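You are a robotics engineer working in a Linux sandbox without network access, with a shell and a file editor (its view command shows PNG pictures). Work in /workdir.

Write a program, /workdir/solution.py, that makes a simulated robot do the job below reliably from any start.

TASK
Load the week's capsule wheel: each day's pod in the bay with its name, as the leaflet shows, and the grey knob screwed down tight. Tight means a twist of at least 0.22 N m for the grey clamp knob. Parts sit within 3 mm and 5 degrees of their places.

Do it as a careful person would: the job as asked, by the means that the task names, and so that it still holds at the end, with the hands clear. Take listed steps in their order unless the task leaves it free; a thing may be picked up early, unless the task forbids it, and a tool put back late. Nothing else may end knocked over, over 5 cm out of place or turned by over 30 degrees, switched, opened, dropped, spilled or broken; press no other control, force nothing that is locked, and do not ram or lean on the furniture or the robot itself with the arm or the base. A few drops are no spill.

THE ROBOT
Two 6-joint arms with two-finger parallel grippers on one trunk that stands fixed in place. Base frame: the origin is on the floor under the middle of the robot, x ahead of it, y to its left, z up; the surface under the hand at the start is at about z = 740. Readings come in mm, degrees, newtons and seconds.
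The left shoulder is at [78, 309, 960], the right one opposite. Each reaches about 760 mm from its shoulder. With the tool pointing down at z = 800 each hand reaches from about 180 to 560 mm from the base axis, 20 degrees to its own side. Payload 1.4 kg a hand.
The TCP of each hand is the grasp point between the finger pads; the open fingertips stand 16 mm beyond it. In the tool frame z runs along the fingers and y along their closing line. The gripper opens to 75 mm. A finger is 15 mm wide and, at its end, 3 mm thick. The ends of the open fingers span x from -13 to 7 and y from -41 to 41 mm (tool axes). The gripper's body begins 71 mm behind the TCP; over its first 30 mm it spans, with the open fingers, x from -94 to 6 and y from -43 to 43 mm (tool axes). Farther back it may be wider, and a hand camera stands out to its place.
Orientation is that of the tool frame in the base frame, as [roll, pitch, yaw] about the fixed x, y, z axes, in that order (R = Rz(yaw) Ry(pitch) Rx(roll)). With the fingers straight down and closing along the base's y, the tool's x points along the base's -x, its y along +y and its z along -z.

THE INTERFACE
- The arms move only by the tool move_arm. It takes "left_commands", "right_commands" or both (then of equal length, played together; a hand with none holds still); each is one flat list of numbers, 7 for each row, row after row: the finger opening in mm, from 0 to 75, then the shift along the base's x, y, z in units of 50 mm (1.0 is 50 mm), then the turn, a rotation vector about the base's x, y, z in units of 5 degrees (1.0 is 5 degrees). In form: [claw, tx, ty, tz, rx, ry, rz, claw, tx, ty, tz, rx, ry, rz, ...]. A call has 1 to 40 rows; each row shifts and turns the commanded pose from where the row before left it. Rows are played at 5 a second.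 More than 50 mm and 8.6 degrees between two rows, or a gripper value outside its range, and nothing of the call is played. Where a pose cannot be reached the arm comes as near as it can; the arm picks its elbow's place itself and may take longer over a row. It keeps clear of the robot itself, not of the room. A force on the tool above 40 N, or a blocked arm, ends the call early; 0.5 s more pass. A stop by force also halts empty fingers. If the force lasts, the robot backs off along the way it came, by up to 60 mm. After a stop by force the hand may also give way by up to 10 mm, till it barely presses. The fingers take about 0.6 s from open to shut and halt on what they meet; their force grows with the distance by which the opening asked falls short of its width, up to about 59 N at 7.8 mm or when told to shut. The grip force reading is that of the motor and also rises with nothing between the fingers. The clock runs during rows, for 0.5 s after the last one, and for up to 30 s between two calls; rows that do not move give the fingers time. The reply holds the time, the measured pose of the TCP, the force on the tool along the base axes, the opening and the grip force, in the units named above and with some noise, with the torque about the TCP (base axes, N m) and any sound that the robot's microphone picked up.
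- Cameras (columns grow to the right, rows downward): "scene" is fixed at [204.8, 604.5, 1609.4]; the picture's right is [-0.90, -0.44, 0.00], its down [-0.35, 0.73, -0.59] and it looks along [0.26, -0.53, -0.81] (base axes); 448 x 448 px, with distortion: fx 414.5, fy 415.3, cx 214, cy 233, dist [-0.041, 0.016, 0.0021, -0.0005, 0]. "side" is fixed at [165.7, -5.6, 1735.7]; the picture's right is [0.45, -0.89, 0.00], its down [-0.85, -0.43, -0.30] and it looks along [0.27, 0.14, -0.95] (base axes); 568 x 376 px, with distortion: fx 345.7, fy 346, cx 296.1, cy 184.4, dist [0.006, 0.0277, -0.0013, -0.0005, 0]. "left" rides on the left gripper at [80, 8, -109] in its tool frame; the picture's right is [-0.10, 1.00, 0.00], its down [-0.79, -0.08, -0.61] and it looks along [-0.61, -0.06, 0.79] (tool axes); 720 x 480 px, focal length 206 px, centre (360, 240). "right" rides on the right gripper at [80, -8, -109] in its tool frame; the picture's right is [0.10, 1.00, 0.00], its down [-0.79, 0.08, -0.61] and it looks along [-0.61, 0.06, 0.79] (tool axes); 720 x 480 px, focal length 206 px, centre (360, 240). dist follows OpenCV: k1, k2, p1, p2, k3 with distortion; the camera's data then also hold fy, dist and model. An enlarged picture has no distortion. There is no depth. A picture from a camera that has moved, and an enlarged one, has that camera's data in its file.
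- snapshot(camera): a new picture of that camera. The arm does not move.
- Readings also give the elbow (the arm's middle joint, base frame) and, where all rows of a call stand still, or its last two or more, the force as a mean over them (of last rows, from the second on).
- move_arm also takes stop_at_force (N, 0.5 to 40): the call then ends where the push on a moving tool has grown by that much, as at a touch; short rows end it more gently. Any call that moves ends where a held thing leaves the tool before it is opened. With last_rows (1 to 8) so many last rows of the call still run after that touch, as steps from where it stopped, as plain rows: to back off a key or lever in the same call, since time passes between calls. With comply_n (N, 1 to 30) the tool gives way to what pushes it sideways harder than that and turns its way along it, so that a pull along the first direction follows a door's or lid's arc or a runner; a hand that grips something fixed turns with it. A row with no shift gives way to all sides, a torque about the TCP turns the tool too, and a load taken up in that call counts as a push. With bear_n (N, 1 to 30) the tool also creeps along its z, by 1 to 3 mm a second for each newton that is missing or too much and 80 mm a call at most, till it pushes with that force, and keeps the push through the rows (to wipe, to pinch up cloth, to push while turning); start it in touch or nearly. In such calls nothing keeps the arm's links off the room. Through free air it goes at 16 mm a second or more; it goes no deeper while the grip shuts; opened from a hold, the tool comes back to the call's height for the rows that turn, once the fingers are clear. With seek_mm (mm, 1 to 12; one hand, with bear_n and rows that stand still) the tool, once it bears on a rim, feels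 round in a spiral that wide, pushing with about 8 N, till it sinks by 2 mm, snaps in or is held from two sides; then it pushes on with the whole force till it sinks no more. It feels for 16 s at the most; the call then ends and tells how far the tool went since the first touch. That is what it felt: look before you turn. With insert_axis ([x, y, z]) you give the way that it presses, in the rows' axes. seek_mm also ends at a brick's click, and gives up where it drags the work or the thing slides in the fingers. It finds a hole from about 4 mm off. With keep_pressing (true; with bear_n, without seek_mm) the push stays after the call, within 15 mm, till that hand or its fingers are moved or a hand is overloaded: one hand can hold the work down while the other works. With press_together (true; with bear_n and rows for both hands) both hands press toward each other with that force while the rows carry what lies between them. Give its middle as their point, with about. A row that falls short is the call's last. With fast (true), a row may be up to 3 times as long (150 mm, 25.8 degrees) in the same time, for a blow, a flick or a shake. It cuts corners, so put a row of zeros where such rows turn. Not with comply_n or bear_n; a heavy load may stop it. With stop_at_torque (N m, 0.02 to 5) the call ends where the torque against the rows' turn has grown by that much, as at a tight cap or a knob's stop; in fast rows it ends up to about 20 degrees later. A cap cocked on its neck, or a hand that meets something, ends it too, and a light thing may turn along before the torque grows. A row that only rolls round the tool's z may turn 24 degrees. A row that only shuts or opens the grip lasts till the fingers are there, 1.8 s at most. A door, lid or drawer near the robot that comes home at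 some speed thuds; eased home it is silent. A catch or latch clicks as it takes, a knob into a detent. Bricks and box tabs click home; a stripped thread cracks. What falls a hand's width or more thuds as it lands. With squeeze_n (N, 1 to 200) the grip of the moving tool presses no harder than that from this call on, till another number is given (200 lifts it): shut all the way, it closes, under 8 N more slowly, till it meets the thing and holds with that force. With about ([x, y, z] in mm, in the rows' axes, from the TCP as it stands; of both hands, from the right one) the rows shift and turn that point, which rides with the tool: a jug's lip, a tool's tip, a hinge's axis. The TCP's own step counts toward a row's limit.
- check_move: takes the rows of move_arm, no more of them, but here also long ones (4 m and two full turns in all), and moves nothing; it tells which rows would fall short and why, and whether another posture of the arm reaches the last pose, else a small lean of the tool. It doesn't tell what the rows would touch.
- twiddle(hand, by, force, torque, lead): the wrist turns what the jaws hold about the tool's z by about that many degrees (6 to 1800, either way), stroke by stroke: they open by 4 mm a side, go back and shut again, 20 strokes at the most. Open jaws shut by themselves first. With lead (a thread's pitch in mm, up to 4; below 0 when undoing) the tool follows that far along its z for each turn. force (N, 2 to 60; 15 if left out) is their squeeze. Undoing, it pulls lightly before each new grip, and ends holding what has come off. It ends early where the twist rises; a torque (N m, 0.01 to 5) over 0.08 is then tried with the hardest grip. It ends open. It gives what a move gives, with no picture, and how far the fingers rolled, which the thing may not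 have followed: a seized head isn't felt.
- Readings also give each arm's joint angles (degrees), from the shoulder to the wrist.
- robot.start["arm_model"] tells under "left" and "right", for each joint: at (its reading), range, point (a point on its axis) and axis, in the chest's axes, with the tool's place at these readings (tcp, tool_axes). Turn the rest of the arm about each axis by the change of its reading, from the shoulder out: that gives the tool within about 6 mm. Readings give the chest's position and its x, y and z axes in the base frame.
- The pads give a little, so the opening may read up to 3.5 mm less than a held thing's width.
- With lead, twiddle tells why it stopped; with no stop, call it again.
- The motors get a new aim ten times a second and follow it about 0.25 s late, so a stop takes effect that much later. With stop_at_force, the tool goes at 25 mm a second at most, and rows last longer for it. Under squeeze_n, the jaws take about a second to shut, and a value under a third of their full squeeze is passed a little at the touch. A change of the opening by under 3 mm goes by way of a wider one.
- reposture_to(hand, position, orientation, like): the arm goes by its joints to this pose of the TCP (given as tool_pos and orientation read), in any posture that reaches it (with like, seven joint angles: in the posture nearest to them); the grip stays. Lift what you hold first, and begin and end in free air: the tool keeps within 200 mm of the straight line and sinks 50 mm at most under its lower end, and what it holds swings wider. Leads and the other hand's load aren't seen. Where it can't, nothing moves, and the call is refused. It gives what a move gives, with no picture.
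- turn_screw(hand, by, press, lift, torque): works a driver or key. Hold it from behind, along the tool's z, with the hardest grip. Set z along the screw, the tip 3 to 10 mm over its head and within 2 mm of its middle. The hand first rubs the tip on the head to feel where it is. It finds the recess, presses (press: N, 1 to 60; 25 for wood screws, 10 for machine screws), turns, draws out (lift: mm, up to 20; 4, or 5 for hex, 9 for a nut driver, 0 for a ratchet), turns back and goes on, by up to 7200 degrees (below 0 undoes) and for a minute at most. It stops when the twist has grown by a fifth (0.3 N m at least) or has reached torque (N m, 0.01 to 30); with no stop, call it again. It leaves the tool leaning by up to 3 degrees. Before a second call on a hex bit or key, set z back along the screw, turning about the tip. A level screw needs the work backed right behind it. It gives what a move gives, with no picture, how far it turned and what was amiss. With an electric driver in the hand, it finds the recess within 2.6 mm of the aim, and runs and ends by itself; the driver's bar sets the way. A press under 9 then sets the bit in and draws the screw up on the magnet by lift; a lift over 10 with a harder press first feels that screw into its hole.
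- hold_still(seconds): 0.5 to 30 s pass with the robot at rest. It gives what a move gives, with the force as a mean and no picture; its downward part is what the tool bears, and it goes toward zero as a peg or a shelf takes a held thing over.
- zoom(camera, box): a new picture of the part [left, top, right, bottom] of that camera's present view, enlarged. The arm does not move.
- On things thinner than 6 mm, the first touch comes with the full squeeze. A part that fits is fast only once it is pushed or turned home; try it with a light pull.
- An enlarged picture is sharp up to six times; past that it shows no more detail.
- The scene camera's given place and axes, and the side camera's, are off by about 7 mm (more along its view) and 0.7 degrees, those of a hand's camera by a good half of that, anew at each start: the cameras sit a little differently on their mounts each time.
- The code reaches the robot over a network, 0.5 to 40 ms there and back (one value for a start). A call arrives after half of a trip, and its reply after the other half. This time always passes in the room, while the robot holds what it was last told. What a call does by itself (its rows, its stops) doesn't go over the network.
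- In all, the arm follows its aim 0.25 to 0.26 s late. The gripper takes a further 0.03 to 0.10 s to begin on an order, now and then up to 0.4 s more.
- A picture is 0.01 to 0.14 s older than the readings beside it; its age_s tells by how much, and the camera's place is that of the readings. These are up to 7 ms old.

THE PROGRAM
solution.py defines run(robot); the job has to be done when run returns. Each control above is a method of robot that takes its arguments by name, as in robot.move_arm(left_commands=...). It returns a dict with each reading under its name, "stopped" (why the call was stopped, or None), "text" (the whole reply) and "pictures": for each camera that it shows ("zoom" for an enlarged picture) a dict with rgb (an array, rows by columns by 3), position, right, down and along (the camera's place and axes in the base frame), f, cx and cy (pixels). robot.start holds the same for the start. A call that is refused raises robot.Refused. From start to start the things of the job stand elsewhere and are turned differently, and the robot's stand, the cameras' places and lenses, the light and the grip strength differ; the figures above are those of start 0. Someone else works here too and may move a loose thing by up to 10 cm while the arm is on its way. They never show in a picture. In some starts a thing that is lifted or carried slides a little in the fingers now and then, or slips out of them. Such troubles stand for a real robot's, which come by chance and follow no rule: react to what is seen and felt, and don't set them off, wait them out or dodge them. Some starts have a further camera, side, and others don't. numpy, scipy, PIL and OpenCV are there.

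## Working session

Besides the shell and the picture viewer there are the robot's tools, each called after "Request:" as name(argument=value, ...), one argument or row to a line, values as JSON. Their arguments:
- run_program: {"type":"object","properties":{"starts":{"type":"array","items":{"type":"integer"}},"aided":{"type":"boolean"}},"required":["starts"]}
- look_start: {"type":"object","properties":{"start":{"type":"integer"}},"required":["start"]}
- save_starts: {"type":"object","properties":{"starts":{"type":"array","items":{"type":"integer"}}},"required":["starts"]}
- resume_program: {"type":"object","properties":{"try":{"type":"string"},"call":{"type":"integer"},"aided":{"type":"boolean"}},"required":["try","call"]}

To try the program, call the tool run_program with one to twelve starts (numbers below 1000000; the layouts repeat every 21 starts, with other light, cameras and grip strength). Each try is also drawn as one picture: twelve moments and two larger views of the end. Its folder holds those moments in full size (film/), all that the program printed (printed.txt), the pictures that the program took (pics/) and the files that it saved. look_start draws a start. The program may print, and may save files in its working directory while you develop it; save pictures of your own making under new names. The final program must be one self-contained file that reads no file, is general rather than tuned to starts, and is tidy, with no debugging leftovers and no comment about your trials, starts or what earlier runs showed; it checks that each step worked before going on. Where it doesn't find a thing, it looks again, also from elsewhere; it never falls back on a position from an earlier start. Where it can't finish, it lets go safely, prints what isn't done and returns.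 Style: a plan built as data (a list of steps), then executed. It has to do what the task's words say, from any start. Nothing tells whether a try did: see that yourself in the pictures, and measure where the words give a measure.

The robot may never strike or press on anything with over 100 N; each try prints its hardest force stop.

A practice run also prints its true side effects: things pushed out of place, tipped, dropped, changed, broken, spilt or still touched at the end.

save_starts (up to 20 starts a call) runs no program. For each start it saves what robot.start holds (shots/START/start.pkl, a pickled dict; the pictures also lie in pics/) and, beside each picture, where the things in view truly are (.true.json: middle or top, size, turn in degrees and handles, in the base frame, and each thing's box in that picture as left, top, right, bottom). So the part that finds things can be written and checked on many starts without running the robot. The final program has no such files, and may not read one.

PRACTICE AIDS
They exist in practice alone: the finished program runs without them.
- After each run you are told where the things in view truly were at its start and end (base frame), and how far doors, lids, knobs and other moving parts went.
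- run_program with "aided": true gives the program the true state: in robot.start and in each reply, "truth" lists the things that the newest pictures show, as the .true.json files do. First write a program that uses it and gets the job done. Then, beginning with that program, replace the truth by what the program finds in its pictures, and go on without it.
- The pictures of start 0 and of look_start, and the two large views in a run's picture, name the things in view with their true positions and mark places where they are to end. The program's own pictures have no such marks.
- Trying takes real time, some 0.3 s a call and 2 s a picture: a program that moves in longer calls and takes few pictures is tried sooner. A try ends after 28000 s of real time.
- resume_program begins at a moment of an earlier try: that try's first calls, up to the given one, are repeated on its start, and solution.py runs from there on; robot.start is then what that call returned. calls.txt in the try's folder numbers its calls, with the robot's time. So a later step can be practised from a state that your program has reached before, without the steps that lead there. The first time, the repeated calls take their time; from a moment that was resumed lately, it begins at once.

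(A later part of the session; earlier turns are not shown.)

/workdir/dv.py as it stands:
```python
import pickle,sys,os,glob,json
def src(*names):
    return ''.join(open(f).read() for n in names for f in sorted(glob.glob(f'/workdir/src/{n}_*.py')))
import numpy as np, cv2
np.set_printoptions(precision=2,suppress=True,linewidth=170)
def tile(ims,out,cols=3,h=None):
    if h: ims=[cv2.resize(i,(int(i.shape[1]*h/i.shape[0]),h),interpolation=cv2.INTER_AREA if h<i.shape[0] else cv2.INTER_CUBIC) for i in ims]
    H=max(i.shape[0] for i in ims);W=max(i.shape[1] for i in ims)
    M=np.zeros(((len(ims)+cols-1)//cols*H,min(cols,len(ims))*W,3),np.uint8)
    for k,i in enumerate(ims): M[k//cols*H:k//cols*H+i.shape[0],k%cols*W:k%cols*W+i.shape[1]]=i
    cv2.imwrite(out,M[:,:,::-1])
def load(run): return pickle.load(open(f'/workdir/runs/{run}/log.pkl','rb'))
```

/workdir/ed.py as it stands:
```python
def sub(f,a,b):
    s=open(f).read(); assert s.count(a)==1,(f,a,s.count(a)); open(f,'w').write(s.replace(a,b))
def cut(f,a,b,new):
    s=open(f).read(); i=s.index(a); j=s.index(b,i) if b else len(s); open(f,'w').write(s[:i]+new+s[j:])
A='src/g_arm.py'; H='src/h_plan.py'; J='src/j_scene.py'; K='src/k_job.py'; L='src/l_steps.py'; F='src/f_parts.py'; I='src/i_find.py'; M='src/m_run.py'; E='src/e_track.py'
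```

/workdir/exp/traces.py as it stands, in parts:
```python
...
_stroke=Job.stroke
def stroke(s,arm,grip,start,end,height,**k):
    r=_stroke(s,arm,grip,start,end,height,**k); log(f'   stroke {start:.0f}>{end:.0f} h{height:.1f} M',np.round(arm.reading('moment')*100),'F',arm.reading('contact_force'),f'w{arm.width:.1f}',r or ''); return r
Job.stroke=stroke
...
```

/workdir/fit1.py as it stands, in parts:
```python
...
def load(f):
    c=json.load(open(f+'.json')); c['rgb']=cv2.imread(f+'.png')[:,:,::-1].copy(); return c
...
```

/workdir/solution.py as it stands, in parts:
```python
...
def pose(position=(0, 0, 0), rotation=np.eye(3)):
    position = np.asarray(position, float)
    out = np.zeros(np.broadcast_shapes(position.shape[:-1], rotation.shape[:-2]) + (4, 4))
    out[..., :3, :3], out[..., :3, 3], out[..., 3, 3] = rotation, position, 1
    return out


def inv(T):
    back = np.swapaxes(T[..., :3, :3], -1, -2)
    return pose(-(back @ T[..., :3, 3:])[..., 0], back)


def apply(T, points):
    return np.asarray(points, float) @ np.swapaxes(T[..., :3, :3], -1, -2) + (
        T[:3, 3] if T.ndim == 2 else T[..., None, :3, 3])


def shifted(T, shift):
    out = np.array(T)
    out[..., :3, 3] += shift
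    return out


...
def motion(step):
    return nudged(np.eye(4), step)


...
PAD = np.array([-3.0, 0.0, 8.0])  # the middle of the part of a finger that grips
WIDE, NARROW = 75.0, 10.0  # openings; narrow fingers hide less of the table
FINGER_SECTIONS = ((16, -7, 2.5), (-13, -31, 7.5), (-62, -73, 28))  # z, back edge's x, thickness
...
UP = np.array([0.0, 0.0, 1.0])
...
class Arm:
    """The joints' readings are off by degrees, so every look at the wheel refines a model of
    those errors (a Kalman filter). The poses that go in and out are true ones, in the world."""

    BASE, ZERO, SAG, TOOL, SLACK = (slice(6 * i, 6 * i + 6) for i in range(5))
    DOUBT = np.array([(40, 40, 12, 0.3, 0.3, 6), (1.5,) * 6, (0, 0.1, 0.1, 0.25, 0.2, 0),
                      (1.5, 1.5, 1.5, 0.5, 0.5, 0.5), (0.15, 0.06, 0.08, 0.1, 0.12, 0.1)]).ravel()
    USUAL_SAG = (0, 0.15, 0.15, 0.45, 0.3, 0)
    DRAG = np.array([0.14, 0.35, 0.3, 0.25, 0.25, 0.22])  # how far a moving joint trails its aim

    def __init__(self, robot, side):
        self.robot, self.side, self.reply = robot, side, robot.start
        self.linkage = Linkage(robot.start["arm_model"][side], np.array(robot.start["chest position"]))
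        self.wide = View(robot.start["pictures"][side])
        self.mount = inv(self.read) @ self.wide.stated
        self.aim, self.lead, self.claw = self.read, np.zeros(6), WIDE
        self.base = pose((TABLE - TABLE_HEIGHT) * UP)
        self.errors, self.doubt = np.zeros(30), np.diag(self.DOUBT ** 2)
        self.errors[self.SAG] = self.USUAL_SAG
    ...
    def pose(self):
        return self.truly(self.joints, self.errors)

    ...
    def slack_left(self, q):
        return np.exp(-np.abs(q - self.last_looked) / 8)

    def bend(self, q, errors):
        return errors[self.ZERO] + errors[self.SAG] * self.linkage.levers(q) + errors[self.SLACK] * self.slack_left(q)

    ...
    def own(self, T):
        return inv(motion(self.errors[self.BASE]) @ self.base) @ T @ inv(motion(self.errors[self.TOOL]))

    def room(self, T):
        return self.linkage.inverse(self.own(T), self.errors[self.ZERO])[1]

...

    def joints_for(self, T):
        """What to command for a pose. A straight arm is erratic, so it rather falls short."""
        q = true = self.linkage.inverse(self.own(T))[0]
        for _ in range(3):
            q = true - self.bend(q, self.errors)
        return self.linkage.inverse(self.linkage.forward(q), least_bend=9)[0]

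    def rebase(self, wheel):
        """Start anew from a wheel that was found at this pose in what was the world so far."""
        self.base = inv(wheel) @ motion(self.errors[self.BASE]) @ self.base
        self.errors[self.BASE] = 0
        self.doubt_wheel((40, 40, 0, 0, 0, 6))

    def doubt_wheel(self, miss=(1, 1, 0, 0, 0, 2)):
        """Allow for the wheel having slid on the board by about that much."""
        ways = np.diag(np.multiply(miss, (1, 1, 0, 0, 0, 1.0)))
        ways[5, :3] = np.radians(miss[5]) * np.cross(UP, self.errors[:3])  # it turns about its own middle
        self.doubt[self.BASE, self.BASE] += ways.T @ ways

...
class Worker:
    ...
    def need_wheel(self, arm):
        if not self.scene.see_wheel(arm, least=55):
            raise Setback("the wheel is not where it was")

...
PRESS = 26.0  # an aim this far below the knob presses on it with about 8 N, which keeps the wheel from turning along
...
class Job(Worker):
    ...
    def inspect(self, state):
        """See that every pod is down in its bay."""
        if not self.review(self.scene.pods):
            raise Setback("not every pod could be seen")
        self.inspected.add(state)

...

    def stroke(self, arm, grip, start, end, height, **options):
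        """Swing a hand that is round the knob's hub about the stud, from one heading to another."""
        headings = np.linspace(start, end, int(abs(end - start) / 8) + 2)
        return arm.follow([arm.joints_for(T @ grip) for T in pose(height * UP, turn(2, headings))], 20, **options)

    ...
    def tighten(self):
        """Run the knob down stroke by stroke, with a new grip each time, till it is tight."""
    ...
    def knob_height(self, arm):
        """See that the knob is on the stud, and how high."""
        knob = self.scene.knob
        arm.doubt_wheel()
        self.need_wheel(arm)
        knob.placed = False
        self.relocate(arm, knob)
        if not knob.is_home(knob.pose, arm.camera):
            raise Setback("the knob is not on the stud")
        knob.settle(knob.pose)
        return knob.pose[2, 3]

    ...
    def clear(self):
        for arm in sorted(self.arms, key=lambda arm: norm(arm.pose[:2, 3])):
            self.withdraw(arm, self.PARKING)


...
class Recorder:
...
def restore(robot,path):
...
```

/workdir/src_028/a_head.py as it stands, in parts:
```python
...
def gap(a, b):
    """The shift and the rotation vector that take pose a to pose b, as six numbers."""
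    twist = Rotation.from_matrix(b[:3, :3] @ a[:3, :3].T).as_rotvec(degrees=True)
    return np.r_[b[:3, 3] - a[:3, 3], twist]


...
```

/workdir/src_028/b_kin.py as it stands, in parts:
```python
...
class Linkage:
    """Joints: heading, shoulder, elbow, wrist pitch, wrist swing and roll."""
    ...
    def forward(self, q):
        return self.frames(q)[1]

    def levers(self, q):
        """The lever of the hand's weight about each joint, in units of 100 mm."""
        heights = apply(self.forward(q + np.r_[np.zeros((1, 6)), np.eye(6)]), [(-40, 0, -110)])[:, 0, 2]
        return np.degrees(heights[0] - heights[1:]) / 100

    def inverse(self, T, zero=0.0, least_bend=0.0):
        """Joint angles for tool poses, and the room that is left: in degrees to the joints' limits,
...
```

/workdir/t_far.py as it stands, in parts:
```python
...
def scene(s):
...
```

```bash
cd /workdir; grep -v SOUND runs/029_start72/log.txt | grep -v STOPPED | cut -c1-190
```

```text
[2 6s] 300 0 0 25 [-0.05  0.48 -0.15 -0.12 -0.14 -0.13] [300.5 279.  766.5] [-0.5 -0.2  0.8] [-0.01  0.02  0.01] None
[3 8s] 300 0 0 35 [-0.08  0.75 -0.29 -0.14 -0.13 -0.16] [300.3 279.2 757.3] [0.  0.  1.9] [ 0.   -0.01 -0.02] None
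[4 10s] 300 0 0 45 [ 0.01  2.23  0.11 -2.11 -0.14 -0.17] [300.5 278.8 755.2] [-3.5  0.2  9.9] [-0.01 -0.1  -0.02] None
[5 12s] 300 0 0 55 [-0.09  4.2   0.29 -4.24 -0.14 -0.17] [300.5 279.2 754.7] [-5.4 -0.1 20.1] [ 0.06 -0.09 -0.01] None
[6 14s] 300 0 0 65 [ 0.04  5.26  1.6  -7.71 -0.12 -0.14] [300.7 278.7 753.8] [-2.1  0.1 29.7] [ 0.03  0.02 -0.06] None
[7 15s] 300 0 0 75 [0. 0. 0. 0. 0. 0.] [295.4 280.9 758. ] [ 0.2 -0.3  3. ] [ 0.08  0.13 -0.03] stopped in row 5 (left hand): the force on the tool passed its limit at 40 N (the readings are
[8 18s] 300 0 0 65 [-0.06  4.49  1.93 -8.49  0.33 -0.32] [297.4 281.4 752.1] [-0.4 -0.2 34.1] [ 0.11 -0.19 -0.02] None
[9 20s] 300 0 0 55 [ 0.06  2.78  0.99 -5.02  0.4  -0.2 ] [299.4 280.9 754.5] [-0.6 -0.4 22.6] [ 0.1   0.11 -0.08] None
[10 22s] 300 0 0 45 [ 0.15  0.81  0.49 -2.88  0.4  -0.2 ] [299.4 280.5 755. ] [ 0.1  0.7 13.2] [ 0.1   0.05 -0.08] None
[11 24s] 300 0 0 35 [ 0.06 -1.16  0.04 -0.59  0.4  -0.09] [299.3 280.8 755.1] [1.6 0.3 2.3] [ 0.03  0.17 -0.03] None
[14 31s] 330 0 30 25 [-0.11 -2.3  -0.47  4.12 -0.74 -0.02] [336.5 277.7 760. ] [-0.8  0.   1.4] [-0.04  0.01  0.  ] None
[15 33s] 330 0 30 35 [-0.02 -0.96 -0.36  2.89 -0.68  0.04] [336.7 277.4 754.5] [-4.3  1.2 11.6] [-0.07  0.11 -0.03] None
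[16 34s] 330 0 30 45 [0. 0. 0. 0. 0. 0.] [336.2 278.4 754.5] [-1.2 -0.4  3.5] [0.07 0.13 0.01] stopped in row 6 (left hand): the force on the tool passed its limit at 41 N (the readings are 
[17 36s] 330 0 30 55 [0. 0. 0. 0. 0. 0.] [335.7 277.8 754.5] [-1.5 -1.3  4.7] [0.11 0.12 0.03] stopped in row 5 (left hand): the force on the tool passed its limit at 44 N (the readings are 
[18 37s] 330 0 30 65 [0. 0. 0. 0. 0. 0.] [334.1 278.1 754.5] [-2.6 -1.2  2.5] [0.03 0.07 0.  ] stopped in row 4 (left hand): the force on the tool passed its limit at 46 N (the readings are 
[19 38s] 330 0 30 75 [0. 0. 0. 0. 0. 0.] [332.6 278.3 754.5] [-2.6 -0.6  6.6] [0.09 0.17 0.03] stopped in row 4 (left hand): the force on the tool passed its limit at 44 N (the readings are 
[20 40s] 330 0 30 65 [0. 0. 0. 0. 0. 0.] [331.2 278.3 754.3] [-1.1 -1.2  3.5] [ 0.03  0.07 -0.03] stopped in row 5 (left hand): the force on the tool passed its limit at 49 N (the readings a
[21 41s] 330 0 30 55 [0. 0. 0. 0. 0. 0.] [330.  278.3 754.4] [-2.1 -1.   4.3] [0.07 0.11 0.02] stopped in row 5 (left hand): the force on the tool passed its limit at 47 N (the readings are 
[22 43s] 330 0 30 45 [ 0.17  2.9  -0.71 -2.62 -0.59  0.1 ] [330.7 278.8 754.1] [-13.4  -0.1  29.7] [0.08 0.08 0.01] None
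[23 45s] 330 0 30 35 [ 0.02 -0.85 -0.29 -0.2  -0.77  0.09] [330.8 279.  754.9] [-4.7 -1.5  3.2] [ 0.02 -0.08  0.05] None
[26 52s] 360 0 50 25 [-0.11 -1.06  0.29  0.6  -0.08  0.15] [361.9 280.2 763.8] [ 0.5 -0.4  1.4] [ 0.    0.04 -0.01] None
[27 53s] 360 0 50 35 [ 0.03 -1.24  0.05  0.97  0.02 -0.04] [362.3 279.9 753.9] [-0.1 -0.2  1.2] [ 0.    0.02 -0.03] None
[28 55s] 360 0 50 45 [-0.08  0.51 -1.22  1.5   0.09 -0.14] [362.9 280.7 751.5] [-9.8  0.8 16.7] [0.   0.15 0.01] None
[29 57s] 360 0 50 55 [ 0.13  2.02 -2.77  3.35  0.48 -0.2 ] [362.6 280.8 750.9] [-17.1   1.4  24.9] [ 0.01  0.16 -0.04] None
[30 58s] 360 0 50 65 [0. 0. 0. 0. 0. 0.] [363.5 280.8 753.7] [-2.   0.3 -1.4] [ 0.02 -0.19  0.  ] stopped in row 3 (left hand): the force on the tool passed its limit at 46 N (the readings a
[31 60s] 360 0 50 75 [0. 0. 0. 0. 0. 0.] [366.5 280.7 753.4] [ 2.1 -0.3 -7.6] [0.03 0.03 0.04] stopped in row 5 (left hand): the force on the tool passed its limit at 44 N (the readings are 
[32 61s] 360 0 50 65 [0. 0. 0. 0. 0. 0.] [366.9 280.3 752.9] [ 0.2 -0.2  1.7] [-0.01 -0.04  0.02] stopped in row 6 (left hand): the force on the tool passed its limit at 44 N (the readings a
[33 63s] 360 0 50 55 [-0.23  1.   -2.18  5.03  0.02 -0.44] [366.9 279.8 750.6] [-13.6   1.4  16.5] [ 0.01 -0.02 -0.04] None
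[34 65s] 360 0 50 45 [-0.17 -0.46 -0.27  2.35  0.06 -0.29] [365.6 279.6 752. ] [-3.2  0.7 -0.3] [ 0.   -0.15  0.02] None
[35 67s] 360 0 50 35 [-0.11 -1.09  0.08  0.69  0.04 -0.23] [360.9 279.6 755.2] [ 0.3  0.4 -2.2] [ 0.04 -0.03 -0.03] None
[38 76s] 300 70 30 25 [-0.38  0.34 -0.19  0.24 -0.77 -0.35] [300.7 279.5 765.2] [-0.2 -1.5  0.3] [-0.03  0.05  0.02] None
[39 78s] 300 70 30 35 [-0.2   0.17 -0.33  0.46 -0.76 -0.32] [299.8 279.  754.3] [-0.4  0.1  1.4] [0.   0.05 0.01] None
[40 79s] 300 70 30 45 [-0.26  2.46 -0.09 -1.99 -0.47 -0.75] [299.7 280.2 753.4] [-4.7 -0.6 18.8] [-0.12 -0.06  0.09] None
[41 81s] 300 70 30 55 [ 0.66  3.99  0.39 -4.88  0.82 -0.79] [298.1 280.6 750.9] [-8.5 -3.8 30.2] [-0.09 -0.22  0.18] None
[42 82s] 300 70 30 65 [0. 0. 0. 0. 0. 0.] [296.  281.3 754.9] [-0.3 -0.3  2.6] [ 0.    0.1  -0.02] stopped in row 3 (left hand): the force on the tool passed its limit at 46 N (the readings 
[43 84s] 300 70 30 75 [0. 0. 0. 0. 0. 0.] [294.7 282.4 755.2] [-0.3 -1.7  3.4] [ 0.12  0.09 -0.03] stopped in row 6 (left hand): the force on the tool passed its limit at 49 N (the readings 
[44 86s] 300 70 30 65 [0. 0. 0. 0. 0. 0.] [296.2 283.1 755.2] [-0.1 -0.7  3.1] [ 0.13  0.14 -0.03] stopped in row 6 (left hand): the force on the tool passed its limit at 46 N (the readings 
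[45 88s] 300 70 30 55 [ 1.31  3.13  1.1  -5.72  2.45 -1.29] [297.6 282.6 750.2] [-7.2 -8.  35.1] [ 0.19 -0.13  0.03] None
[46 90s] 300 70 30 45 [ 0.4   0.86  0.5  -2.73  1.25 -1.11] [299.5 282.3 753.1] [-4.  -3.6 17.3] [ 0.15 -0.01 -0.02] None
[47 92s] 300 70 30 35 [-0.13 -0.92 -0.65  0.46  0.49 -0.2 ] [299.3 282.3 754. ] [ 0.  -1.4  2.7] [ 0.15  0.09 -0.03] None
[50 103s] 300 -70 30 25 [ 1.15 -1.79  0.84  0.91  0.99  1.8 ] [303.3 277.7 760.1] [-0.9 -0.5  1.9] [0.02 0.02 0.  ] None
[51 104s] 300 -70 30 35 [0. 0. 0. 0. 0. 0.] [303.3 277.8 757.2] [-0.2 -0.8  1.1] [-0.04 -0.01 -0.03] stopped in row 4 (left hand): the force on the tool passed its limit at 40 N (the reading
[52 106s] 300 -70 30 45 [-0.11  2.54  1.05 -3.55 -0.77  0.8 ] [303.2 278.1 756.5] [-3.2  1.5 20.5] [ 0.21  0.12 -0.02] None
[53 108s] 300 -70 30 55 [-0.75  4.47  1.31 -6.42 -1.58  0.75] [301.3 278.2 753.9] [-8.3  3.  34.8] [ 0.28 -0.01 -0.07] None
[54 108s] 300 -70 30 65 [0. 0. 0. 0. 0. 0.] [299.6 277.2 757.7] [0.  0.8 3.3] [-0.04  0.14 -0.01] stopped in row 2 (left hand): the force on the tool passed its limit at 42 N (the readings a
[55 110s] 300 -70 30 75 [0. 0. 0. 0. 0. 0.] [297.7 276.5 758.3] [0.7 1.1 2.7] [-0.07  0.12  0.02] stopped in row 6 (left hand): the force on the tool passed its limit at 47 N (the readings a
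[56 112s] 300 -70 30 65 [0. 0. 0. 0. 0. 0.] [296.7 275.8 758.3] [-0.2  0.4  2.2] [-0.07  0.14  0.02] stopped in row 6 (left hand): the force on the tool passed its limit at 46 N (the reading
[57 113s] 300 -70 30 55 [0. 0. 0. 0. 0. 0.] [296.5 274.5 758.5] [-0.2  1.   3.9] [-0.12  0.18  0.05] stopped in row 6 (left hand): the force on the tool passed its limit at 47 N (the reading
[58 115s] 300 -70 30 45 [-0.72  2.22  1.09 -4.08 -2.46  1.62] [299.9 275.5 756.2] [-6.   5.3 27.1] [ 0.04 -0.04  0.02] None
[59 117s] 300 -70 30 35 [ 0.24 -0.3  -0.55  0.02 -1.29  0.61] [299.8 275.1 757. ] [-1.2  1.3  5.1] [-0.01  0.06  0.03] None
```

```bash
cd /workdir; cat > t26.py <<'E'
from rp import *
np.set_printoptions(precision=2,suppress=True)
out,model,chest=pickle.load(open('runs/029_start72/press.pkl','rb'))
L=Linkage(model['left'],np.array(chest))
for x,h,s,d,qa,q,F,M in out:
    if np.abs(qa-q).max()==0: continue
    Jm=np.array([gap(L.forward(q),L.forward(q+0.01*e)) for e in np.eye(6)]).T/0.01
    tau=-Jm.T@np.r_[F/1000*180/np.pi,M]
    print(x,h,s,d,'dq',qa-q,'tau',tau)
E
python t26.py
```

```text
300 0 0 25 dq [-0.05  0.48 -0.15 -0.12 -0.14 -0.13] tau [ 0.05  0.06 -0.14 -0.17 -0.05  0.02]
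300 0 0 35 dq [-0.08  0.75 -0.29 -0.14 -0.13 -0.16] tau [ 0.02  0.43  0.22 -0.07 -0.01 -0.02]
300 0 0 45 dq [ 0.01  2.23  0.11 -2.11 -0.14 -0.17] tau [ 0.05  1.57 -0.39 -1.16 -0.05 -0.03]
300 0 0 55 dq [-0.09  4.2   0.29 -4.24 -0.14 -0.17] tau [ 0.15  3.43 -0.14 -2.06 -0.09 -0.  ]
300 0 0 65 dq [ 0.04  5.26  1.6  -7.71 -0.12 -0.14] tau [ 0.08  6.12  2.11 -1.92 -0.09 -0.06]
300 0 0 65 dq [-0.06  4.49  1.93 -8.49  0.33 -0.32] tau [ 0.07  7.53  3.31 -1.68 -0.   -0.01]
300 0 0 55 dq [ 0.06  2.78  0.99 -5.02  0.4  -0.2 ] tau [ 0.19  4.74  1.96 -1.32 -0.04 -0.06]
300 0 0 45 dq [ 0.15  0.81  0.49 -2.88  0.4  -0.2 ] tau [-0.09  2.86  1.33 -0.66  0.18 -0.11]
300 0 0 35 dq [ 0.06 -1.16  0.04 -0.59  0.4  -0.09] tau [-0.07  0.66  0.76  0.1   0.08 -0.04]
330 0 30 25 dq [-0.11 -2.3  -0.47  4.12 -0.74 -0.02] tau [ 0.02  0.19 -0.1  -0.06 -0.04  0.02]
330 0 30 35 dq [-0.02 -0.96 -0.36  2.89 -0.68  0.04] tau [-0.21  1.98  0.04 -0.06  0.08 -0.03]
330 0 30 45 dq [ 0.17  2.9  -0.71 -2.62 -0.59  0.1 ] tau [ 0.3   4.63 -0.79 -0.64 -0.05 -0.02]
330 0 30 35 dq [ 0.02 -0.85 -0.29 -0.2  -0.77  0.09] tau [ 0.45 -0.05 -1.43 -0.71 -0.26  0.1 ]
360 0 50 25 dq [-0.11 -1.06  0.29  0.6  -0.08  0.15] tau [ 0.12  0.46  0.44  0.28 -0.06  0.01]
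360 0 50 35 dq [ 0.03 -1.24  0.05  0.97  0.02 -0.04] tau [ 0.09  0.3   0.13  0.15 -0.05 -0.01]
360 0 50 45 dq [-0.08  0.51 -1.22  1.5   0.09 -0.14] tau [-0.06  2.53 -1.97  0.74  0.17 -0.03]
360 0 50 55 dq [ 0.13  2.02 -2.77  3.35  0.48 -0.2 ] tau [-0.06  3.29 -4.14  0.94  0.25 -0.1 ]
360 0 50 55 dq [-0.23  1.   -2.18  5.03  0.02 -0.44] tau [-0.12  1.89 -3.56  0.41  0.19 -0.09]
360 0 50 45 dq [-0.17 -0.46 -0.27  2.35  0.06 -0.29] tau [-0.17 -0.61 -1.31 -0.49  0.11 -0.02]
360 0 50 35 dq [-0.11 -1.09  0.08  0.69  0.04 -0.23] tau [-0.1  -0.54 -0.21 -0.27  0.06 -0.07]
300 70 30 25 dq [-0.38  0.34 -0.19  0.24 -0.77 -0.35] tau [ 0.34  0.06  0.09  0.01 -0.28  0.01]
300 70 30 35 dq [-0.2   0.17 -0.33  0.46 -0.76 -0.32] tau [-0.03  0.17 -0.05 -0.14  0.05 -0.03]
300 70 30 45 dq [-0.26  2.46 -0.09 -1.99 -0.47 -0.75] tau [ 0.15  3.25  0.63 -0.8   0.45 -0.05]
300 70 30 55 dq [ 0.66  3.99  0.39 -4.88  0.82 -0.79] tau [ 0.89  5.21  0.85 -1.32  0.45 -0.03]
300 70 30 55 dq [ 1.31  3.13  1.1  -5.72  2.45 -1.29] tau [ 1.99  6.56  2.28 -1.02  0.43 -0.16]
300 70 30 45 dq [ 0.4   0.86  0.5  -2.73  1.25 -1.11] tau [ 0.95  3.1   0.91 -0.66  0.23 -0.16]
300 70 30 35 dq [-0.13 -0.92 -0.65  0.46  0.49 -0.2 ] tau [ 0.36  0.53  0.4  -0.02  0.02 -0.07]
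300 -70 30 25 dq [ 1.15 -1.79  0.84  0.91  0.99  1.8 ] tau [ 0.14  0.21 -0.16 -0.2  -0.13  0.05]
300 -70 30 45 dq [-0.11  2.54  1.05 -3.55 -0.77  0.8 ] tau [-0.27  3.78  1.53 -0.37 -0.45  0.12]
300 -70 30 55 dq [-0.75  4.47  1.31 -6.42 -1.58  0.75] tau [-0.47  5.97  1.31 -1.17 -0.84  0.21]
300 -70 30 45 dq [-0.72  2.22  1.09 -4.08 -2.46  1.62] tau [-1.14  4.79  1.42 -0.75 -0.38  0.19]
300 -70 30 35 dq [ 0.24 -0.3  -0.55  0.02 -1.29  0.61] tau [-0.31  0.82  0.19 -0.21 -0.01  0.09]
```

```bash
cd /workdir; grep -n "\.base\b" src/*.py | grep -v "self.base +\|^src/b_kin"; grep -n "PRESS\|levers" src/*.py; cat src/h_plan.py
```

```text
src/g_arm.py:23:        self.base = pose((TABLE - TABLE_HEIGHT) * UP)
src/g_arm.py:64:        return motion(errors[self.BASE]) @ self.base @ tool @ motion(errors[self.TOOL])
src/g_arm.py:67:        return inv(motion(self.errors[self.BASE]) @ self.base) @ T @ inv(motion(self.errors[self.TOOL]))
src/g_arm.py:74:        shoulder = apply(motion(self.errors[self.BASE]) @ self.base, self.linkage.base)
src/g_arm.py:86:        self.base = inv(wheel) @ motion(self.errors[self.BASE]) @ self.base
src/i_find.py:13:    spots = apply(arm.base, np.stack(np.meshgrid(*(np.arange(*span, cell) for span in WORK_ZONE.T), 0), -1)[:, :, 0])
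src/j_scene.py:120:            own = apply(inv(arm.base), spot)[:2]
src/k_job.py:46:        T = arm.base @ pointing((ahead, middle + (aside if arm.side == "left" else -aside), height), 0, slant)
src/k_job.py:63:        return sorted(self.arms, key=lambda arm: norm(apply(arm.base, arm.linkage.base) - spot))
src/l_steps.py:27:            self.middle = inv(arm.base)[1, 3]
src/b_kin.py:37:    def levers(self, q):
src/g_arm.py:60:        return errors[self.ZERO] + errors[self.SAG] * self.linkage.levers(q) + errors[self.SLACK] * self.slack_left(q)
src/l_steps.py:4:PRESS = 26.0  # an aim this far below the knob presses on it with about 8 N, which keeps the wheel from turning along
src/l_steps.py:123:        room = np.minimum(arm.room(shifted(tools, -PRESS * UP)), arm.room(shifted(tools, 10 * UP)))
src/l_steps.py:165:                careful = bool(self.stroke(arm, taken, start, end, height - 0.6 * PRESS, stop_at_torque=0.3))
src/l_steps.py:197:            arm.stop_check(self.stroke(arm, grip, here, there, height - PRESS))
# ---------------------------------------------------------------- planning a part's way home

HOVER = 40.0
PICK_ROOM, PLACE_ROOM = 9.0, 4.0  # the gap beside a part for each open finger


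def clearance(poses, cloud, solids):
    """For each pose, how far the cloud of points stays from the solids."""
    points = apply(poses, cloud)
    return np.min([solid.distance(points).min(-1) for solid in solids], axis=0)


def resting(part, rotation, spot):
    """The part's pose when it stands, so turned, on a spot of the board or the table."""
    return pose(np.asarray(spot) - (part.cloud @ rotation.T)[:, 2].min() * UP, rotation)


def way_in(tool):
    """The direction in which open fingers come and go: upward, but between their own planes."""
    closing = tool[..., :3, 1]
    return unit(UP - closing * closing[..., 2:])


def opening_for(width, room):
    return float(min(width + 2 * room, WIDE))


class Transfer:
    """One pick and place: who holds the part how (the tool in the part's frame), and where it goes."""

    def __init__(self, arm, part, grip, width, target, final):
        self.arm, self.part, self.width, self.target, self.final = arm, part, width, target, final
        self.grip = self.planned = grip

    def squared(self):
        """The grip as the jaws enforce it: their closing line, and the middle between them, are as planned."""
        closing, pad = self.planned[:3, 1], apply(self.grip, PAD)
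        rotation = Rotation.align_vectors([closing], [self.grip[:3, 1]])[0].as_matrix() @ self.grip[:3, :3]
        return pose(pad + closing * ((self.planned[:3, 3] - pad) @ closing), rotation) @ pose(-PAD)

    def tool_for(self, place):
        return place @ self.grip

    @property
    def place(self):
        """Where the part is while it is held."""
        return self.arm.pose @ inv(self.grip)


class Planner:
    """Finds the cheapest chain of transfers from a part's place to its goal. Between two
    transfers the part stands on a free spot, where either arm can take it anew."""

    def __init__(self, arms, scene, part, held=None):
        self.arms, self.part, self.held, self.board = arms, part, held, scene.board
        self.obstacles = scene.obstacles(part)
        grips = part.grips
        self.grips = grips if held is None else Grips([*grips.poses, held.grip], [*grips.widths, held.width], [*grips.costs, 0])

    def stands(self):
        """Poses in which the part could stand on free spots, and a cost for how crowded they are."""
        on_board = [(x, y, 0) for x in (-65, -20, 25, 70) for y in range(-270, 271, 30)]
        on_table = [(BOARD_LOW[0] - 55, y, TABLE) for y in range(-270, 271, 45)]
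        spots = apply(self.board, on_board + on_table)
        room = clearance(pose(spots + 3 * UP), np.zeros((1, 3)), self.obstacles[2:]) - self.part.radius
        chosen = []
        for i in np.argsort(norm(spots[:, :2] + (60, 0)) - 2 * np.minimum(room, 45)):
            if room[i] > 14 and len(chosen) < 10 and (norm(spots[chosen] - spots[i]) > 65).all():
                chosen.append(i)
        rests = self.part.rests[:1] if tilt_of(self.part.pose) < 45 else self.part.rests
        stands = [(resting(self.part, turn(2, yaw) @ rest, spots[i]), max(40 - room[i], 0) / 100)
                  for i in chosen for rest in rests for yaw in range(0, 360, 30)]
        return [place for place, _ in stands], np.array([cost for _, cost in stands])

    def reach_costs(self, arm, places, least_room):
        """The cost of each grip at each place, by the hand's slant and the joints' room."""
        tools = places[:, None] @ self.grips.poses
        slant, askew = 180 - tilt_of(tools), np.degrees(np.arcsin(np.minimum(np.abs(tools[..., 2, 1]), 1)))
        likely = (slant < 66) & (askew < 40)
        room = np.minimum(arm.room(tools[likely]), arm.room(shifted(tools[likely], HOVER * UP)) + 3)
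        costs = np.full(likely.shape, np.inf)
        costs[likely] = np.where(room > least_room, 0.06 * np.maximum(10 - room, 0) + 0.5 * np.maximum(4 - room, 0), np.inf)
        return costs + 0.5 + (slant / 55) ** 2 + (askew / 40) ** 2 + self.grips.costs / 2

    def aversion(self, arm, failures):
        """A grip like one that has failed costs more."""
        costs = np.zeros(len(self.grips.costs))
        for failure in failures:
            unlike = norm((self.grips.poses - failure.grip)[:, :3, :3].reshape(-1, 9))
            costs += 0.5 * (failure.arm is arm) * np.exp(-(unlike / 0.5) ** 2)
        return costs

    def goal_costs(self, arm):
        """The camera should look down on the goal. A pod goes in by its parallel faces, and
        level if it can; the knob needs room for a first turn."""
        goals = self.part.goals
        sight = (goals[:, None] @ self.grips.poses)[..., 2, :3] @ unit(arm.mount[:3, 3])
        costs = (np.maximum(np.degrees(np.arccos(sight)) - 50, 0) / 25) ** 2 + self.aversion(arm, self.part.bad_fits)
        if isinstance(self.part, Pod):
            costs += 0.1 * Pod.LEANS[:, None] + np.where(self.grips.widths == Pod.DEPTH, 0, np.inf)
            return costs + self.reach_costs(arm, goals, 0)
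        return costs + np.maximum(*(self.reach_costs(arm, goals @ pose(rotation=turn(2, -angle)), 0) for angle in (0, FIRST_TURN)))

    def clutter_costs(self, arm, place, grips, final):
        """The cost of how closely the hand passes other things, for some grips at one place."""
        tools, costs = place @ self.grips.poses[grips], np.empty(len(grips))
        for width in np.unique(self.grips.widths[grips]):
            same = self.grips.widths[grips] == width
            cloud = gripper_cloud(opening_for(width, PLACE_ROOM if final else PICK_ROOM), arm.mount)
            free = np.min([clearance(shifted(tools[same], lift * way_in(tools[same])), cloud, self.obstacles)
                           for lift in (0, 15)], axis=0)
            own = clearance(tools[same], cloud, [solid.moved(place) for solid in self.part.solids])
            tight = (np.maximum((3.5 if final else 8) - free, 0) / 5) ** 2 + 1.5 * np.maximum(0.5 - free, 0)
            costs[same] = np.where((free > -3) & (own > 0), tight, np.inf)
        return costs

    def first_costs(self, arm):
        """A held part stays in its grip."""
        if self.held:
            return np.r_[np.full(len(self.grips.costs) - 1, np.inf), 0 if arm is self.held.arm else np.inf]
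        return self.reach_costs(arm, self.part.pose[None], -2)[0] + self.aversion(arm, self.part.bad_picks)

    def next_transfer(self, home=True):
        """The first transfer of the way home, or else of the way to any free spot; None if there is none."""
        stands, crowding = self.stands()
        places = np.array([self.part.pose, *stands, *self.part.goals])
        first_goal = len(stands) + 1
        costs = np.stack([np.vstack([self.first_costs(arm), self.reach_costs(arm, places[1:first_goal], 0) + crowding[:, None],
                                     self.goal_costs(arm)]) for arm in self.arms], 1)
        checked = {(0, hand) for hand in range(len(self.arms)) if self.held}
        while True:
            remaining = np.where((np.arange(len(places)) >= first_goal) == home, 0, np.inf)
            for _ in range(5 if home else 1):
                onward = (costs[1:] + remaining[1:, None, None]).min(0)
                if home:
                    remaining[:first_goal] = (costs[:first_goal] + onward).min((1, 2))
            if np.isinf((costs[0] + onward).min()):
                return None
            legs, at = [], 0
            while not legs or (home and at < first_goal and len(legs) < 5):
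                hand, grip = np.unravel_index((costs[at] + onward).argmin(), onward.shape)
                legs.append((at, 1 + (costs[1:, hand, grip] + remaining[1:]).argmin(), hand, grip))
                at = legs[-1][1]
            unchecked = {(place, hand) for start, end, hand, _ in legs for place in (start, end)} - checked
            if not unchecked:
                _, end, hand, grip = legs[0]
                return Transfer(self.arms[hand], self.part, self.grips.poses[grip], self.grips.widths[grip],
                                places[end], end >= first_goal)
            for at, hand in unchecked:
                grips = np.flatnonzero(np.isfinite(costs[at, hand]))
                costs[at, hand, grips] += self.clutter_costs(self.arms[hand], places[at], grips, at >= first_goal)
            checked |= unchecked
```

```bash
cd /workdir; python - <<'E'
from ed import *
B='src/b_kin.py'
sub(B,'''    def levers(self, q):
        """The lever of the hand's weight about each joint, in units of 100 mm."""
        heights = apply(self.forward(q + np.r_[np.zeros((1, 6)), np.eye(6)]), [(-40, 0, -110)])[:, 0, 2]
''','''    def levers(self, q, point):
        """The lever about each joint, in units of 100 mm, of a weight at this point of the hand."""
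        heights = apply(self.forward(q + np.r_[np.zeros((1, 6)), np.eye(6)]), [point])[:, 0, 2]
''')
sub(A,'''    DRAG = np.array([0.14, 0.35, 0.3, 0.25, 0.25, 0.22])  # how far a moving joint trails its aim
''','''    DRAG = np.array([0.14, 0.35, 0.3, 0.25, 0.25, 0.22])  # how far a moving joint trails its aim
    GIVE = np.array([0.75, 0.85, 0.85, 6.0, 6.0, 6.0])  # how far a joint yields to 1 N m
''')
sub(A,'''        return errors[self.ZERO] + errors[self.SAG] * self.linkage.levers(q) + errors[self.SLACK] * self.slack_left(q)
''','''        sag = errors[self.SAG] * self.linkage.levers(q, CENTRE_OF_WEIGHT)
        return errors[self.ZERO] + sag + errors[self.SLACK] * self.slack_left(q)
''')
sub(F,'''WIDE, NARROW =''','''CENTRE_OF_WEIGHT = (-40, 0, -110)
WIDE, NARROW =''')
sub(A,'''    @property
    def camera(self):
        return self.pose @ self.mount
''','''    @property
    def camera(self):
        return self.pose @ self.mount

    @property
    def stance(self):
        """The robot's base frame in the world."""
        return motion(self.errors[self.BASE]) @ self.base
''')
sub(A,"return inv(motion(self.errors[self.BASE]) @ self.base) @ T @","return inv(self.stance) @ T @")
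sub(A,"apply(motion(self.errors[self.BASE]) @ self.base, self.linkage.base)","apply(self.stance, self.linkage.base)")
sub(A,"self.base = inv(wheel) @ motion(self.errors[self.BASE]) @ self.base","self.base = inv(wheel) @ self.stance")
sub(A,'''    def joints_for(self, T):
        """What to command for a pose. A straight arm is erratic, so it rather falls short."""
        q = true = self.linkage.inverse(self.own(T))[0]
        for _ in range(3):
            q = true - self.bend(q, self.errors)
        return self.linkage.inverse(self.linkage.forward(q), least_bend=9)[0]
''','''    def joints_for(self, T, press=0.0):
        """What to command for a pose, in which the pads bear straight down with that force.
        A straight arm is erratic, so it rather falls short."""
        q = true = self.linkage.inverse(self.own(T))[0]
        for _ in range(3):
            q = true - self.bend(q, self.errors)
        q = q + self.GIVE * press * self.linkage.levers(q, PAD) / 10
        return self.linkage.inverse(self.linkage.forward(q), least_bend=9)[0]
''')
sub(I,"apply(arm.base, np.stack","apply(arm.stance, np.stack")
sub(J,"apply(inv(arm.base), spot)","apply(inv(arm.stance), spot)")
sub(K,"T = arm.base @ pointing","T = arm.stance @ pointing")
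sub(K,"apply(arm.base, arm.linkage.base)","apply(arm.stance, arm.linkage.base)")
sub(L,"inv(arm.base)[1, 3]","inv(arm.stance)[1, 3]")
sub(L,"PRESS = 26.0  # an aim this far below the knob presses on it with about 8 N, which keeps the wheel from turning along",
 "PRESS = 9.0  # N, down on the knob: it keeps the wheel from sliding and from turning along")
sub(L,'''    def stroke(self, arm, grip, start, end, height, **options):''','''    def stroke(self, arm, grip, start, end, height, press=0.0, **options):''')
sub(L,"arm.joints_for(T @ grip) for T in pose(height","arm.joints_for(T @ grip, press) for T in pose(height")
sub(L,"room = np.minimum(arm.room(shifted(tools, -PRESS * UP)), arm.room(shifted(tools, 10 * UP)))","room = np.minimum(arm.room(tools), arm.room(shifted(tools, 10 * UP)))")
sub(L,"height - 0.6 * PRESS, stop_at_torque","height, PRESS, stop_at_torque")
sub(L,"here, there, height - PRESS))","here, there, height, PRESS))")
sub(L,'''        knob = self.scene.knob
        arm.doubt_wheel()
        self.need_wheel(arm)
''','''        knob, stance = self.scene.knob, arm.stance
        arm.doubt_wheel()
        self.need_wheel(arm)
        slid = stance @ inv(arm.stance)
        self.scene.board = inv(slid) @ self.scene.board
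        for other in self.arms:
            if other is not arm:
                other.rebase(slid)
''')
E
sed -i 's/def stroke(s,arm,grip,start,end,height,\*\*k):/def stroke(s,arm,grip,start,end,height,*a,**k):/; s/r=_stroke(s,arm,grip,start,end,height,\*\*k)/r=_stroke(s,arm,grip,start,end,height,*a,**k)/' exp/traces.py
cat > exp/e22.py <<'E'

def run(robot):
    job=restore(Recorder(robot),STATE)
    try:
        job.tighten(); job.inspect('clamped')
    except Setback as e: print('setback',e)
    job.clear()
E
python mk.py a,b,c,e,f,g,h,i,j,k,l,m dev traces e22; echo "STATE='/workdir/runs/028_start72/state_426.pkl'" >> solution.py
```

```text
(no output)
```

Request:
resume_program(
  try="028_start72",
  call=426,
  aided=true,
)

```text
start 72: the program ran to its end; ended at 1008 s after 399 calls; force stops 0; side effects: none; picture: runs/030_start72/film.png
truly, at the start (base frame, mm): red monday pod middle [409.0, 38.0, 754.0], turned -114.0 degrees; orange tuesday pod middle [439.0, 550.0, 754.0], turned -168.0 degrees; yellow wednesday pod middle [615.0, -140.0, 754.0], turned 24.0 degrees; green thursday pod middle [714.0, 198.0, 766.0], turned -9.0 degrees; blue friday pod middle [538.0, 50.0, 766.0], turned 21.0 degrees; purple saturday pod middle [404.0, 374.0, 754.0], turned -14.0 degrees; pink sunday pod middle [498.0, -81.0, 766.0], turned 175.0 degrees; grey clamp knob middle [590.0, 492.0, 763.0], turned -128.0 degrees; divider middle [565.0, -400.0, 774.0], turned 0.0 degrees; slotted block middle [565.0, -400.0, 750.0], turned 0.0 degrees
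truly, at the end (base frame, mm): red monday pod middle [497.0, 207.0, 780.0], turned -88.0 degrees; orange tuesday pod middle [516.0, 248.0, 780.0], turned -139.0 degrees; yellow wednesday pod middle [559.0, 260.0, 780.0], turned 169.0 degrees; green thursday pod middle [595.0, 233.0, 780.0], turned 118.0 degrees; blue friday pod middle [596.0, 188.0, 780.0], turned 66.0 degrees; purple saturday pod middle [562.0, 158.0, 780.0], turned 15.0 degrees; pink sunday pod middle [518.0, 167.0, 780.0], turned -36.0 degrees; grey clamp knob middle [549.0, 209.0, 805.0], turned -156.0 degrees; cloth tray middle [325.0, -625.0, 762.0], turned -90.0 degrees; divider middle [565.0, -400.0, 774.0], turned 0.0 degrees; slotted block middle [565.0, -400.0, 750.0], turned 0.0 degrees; pod wheel middle [549.0, 209.0, 780.0], turned -88.0 degrees
```

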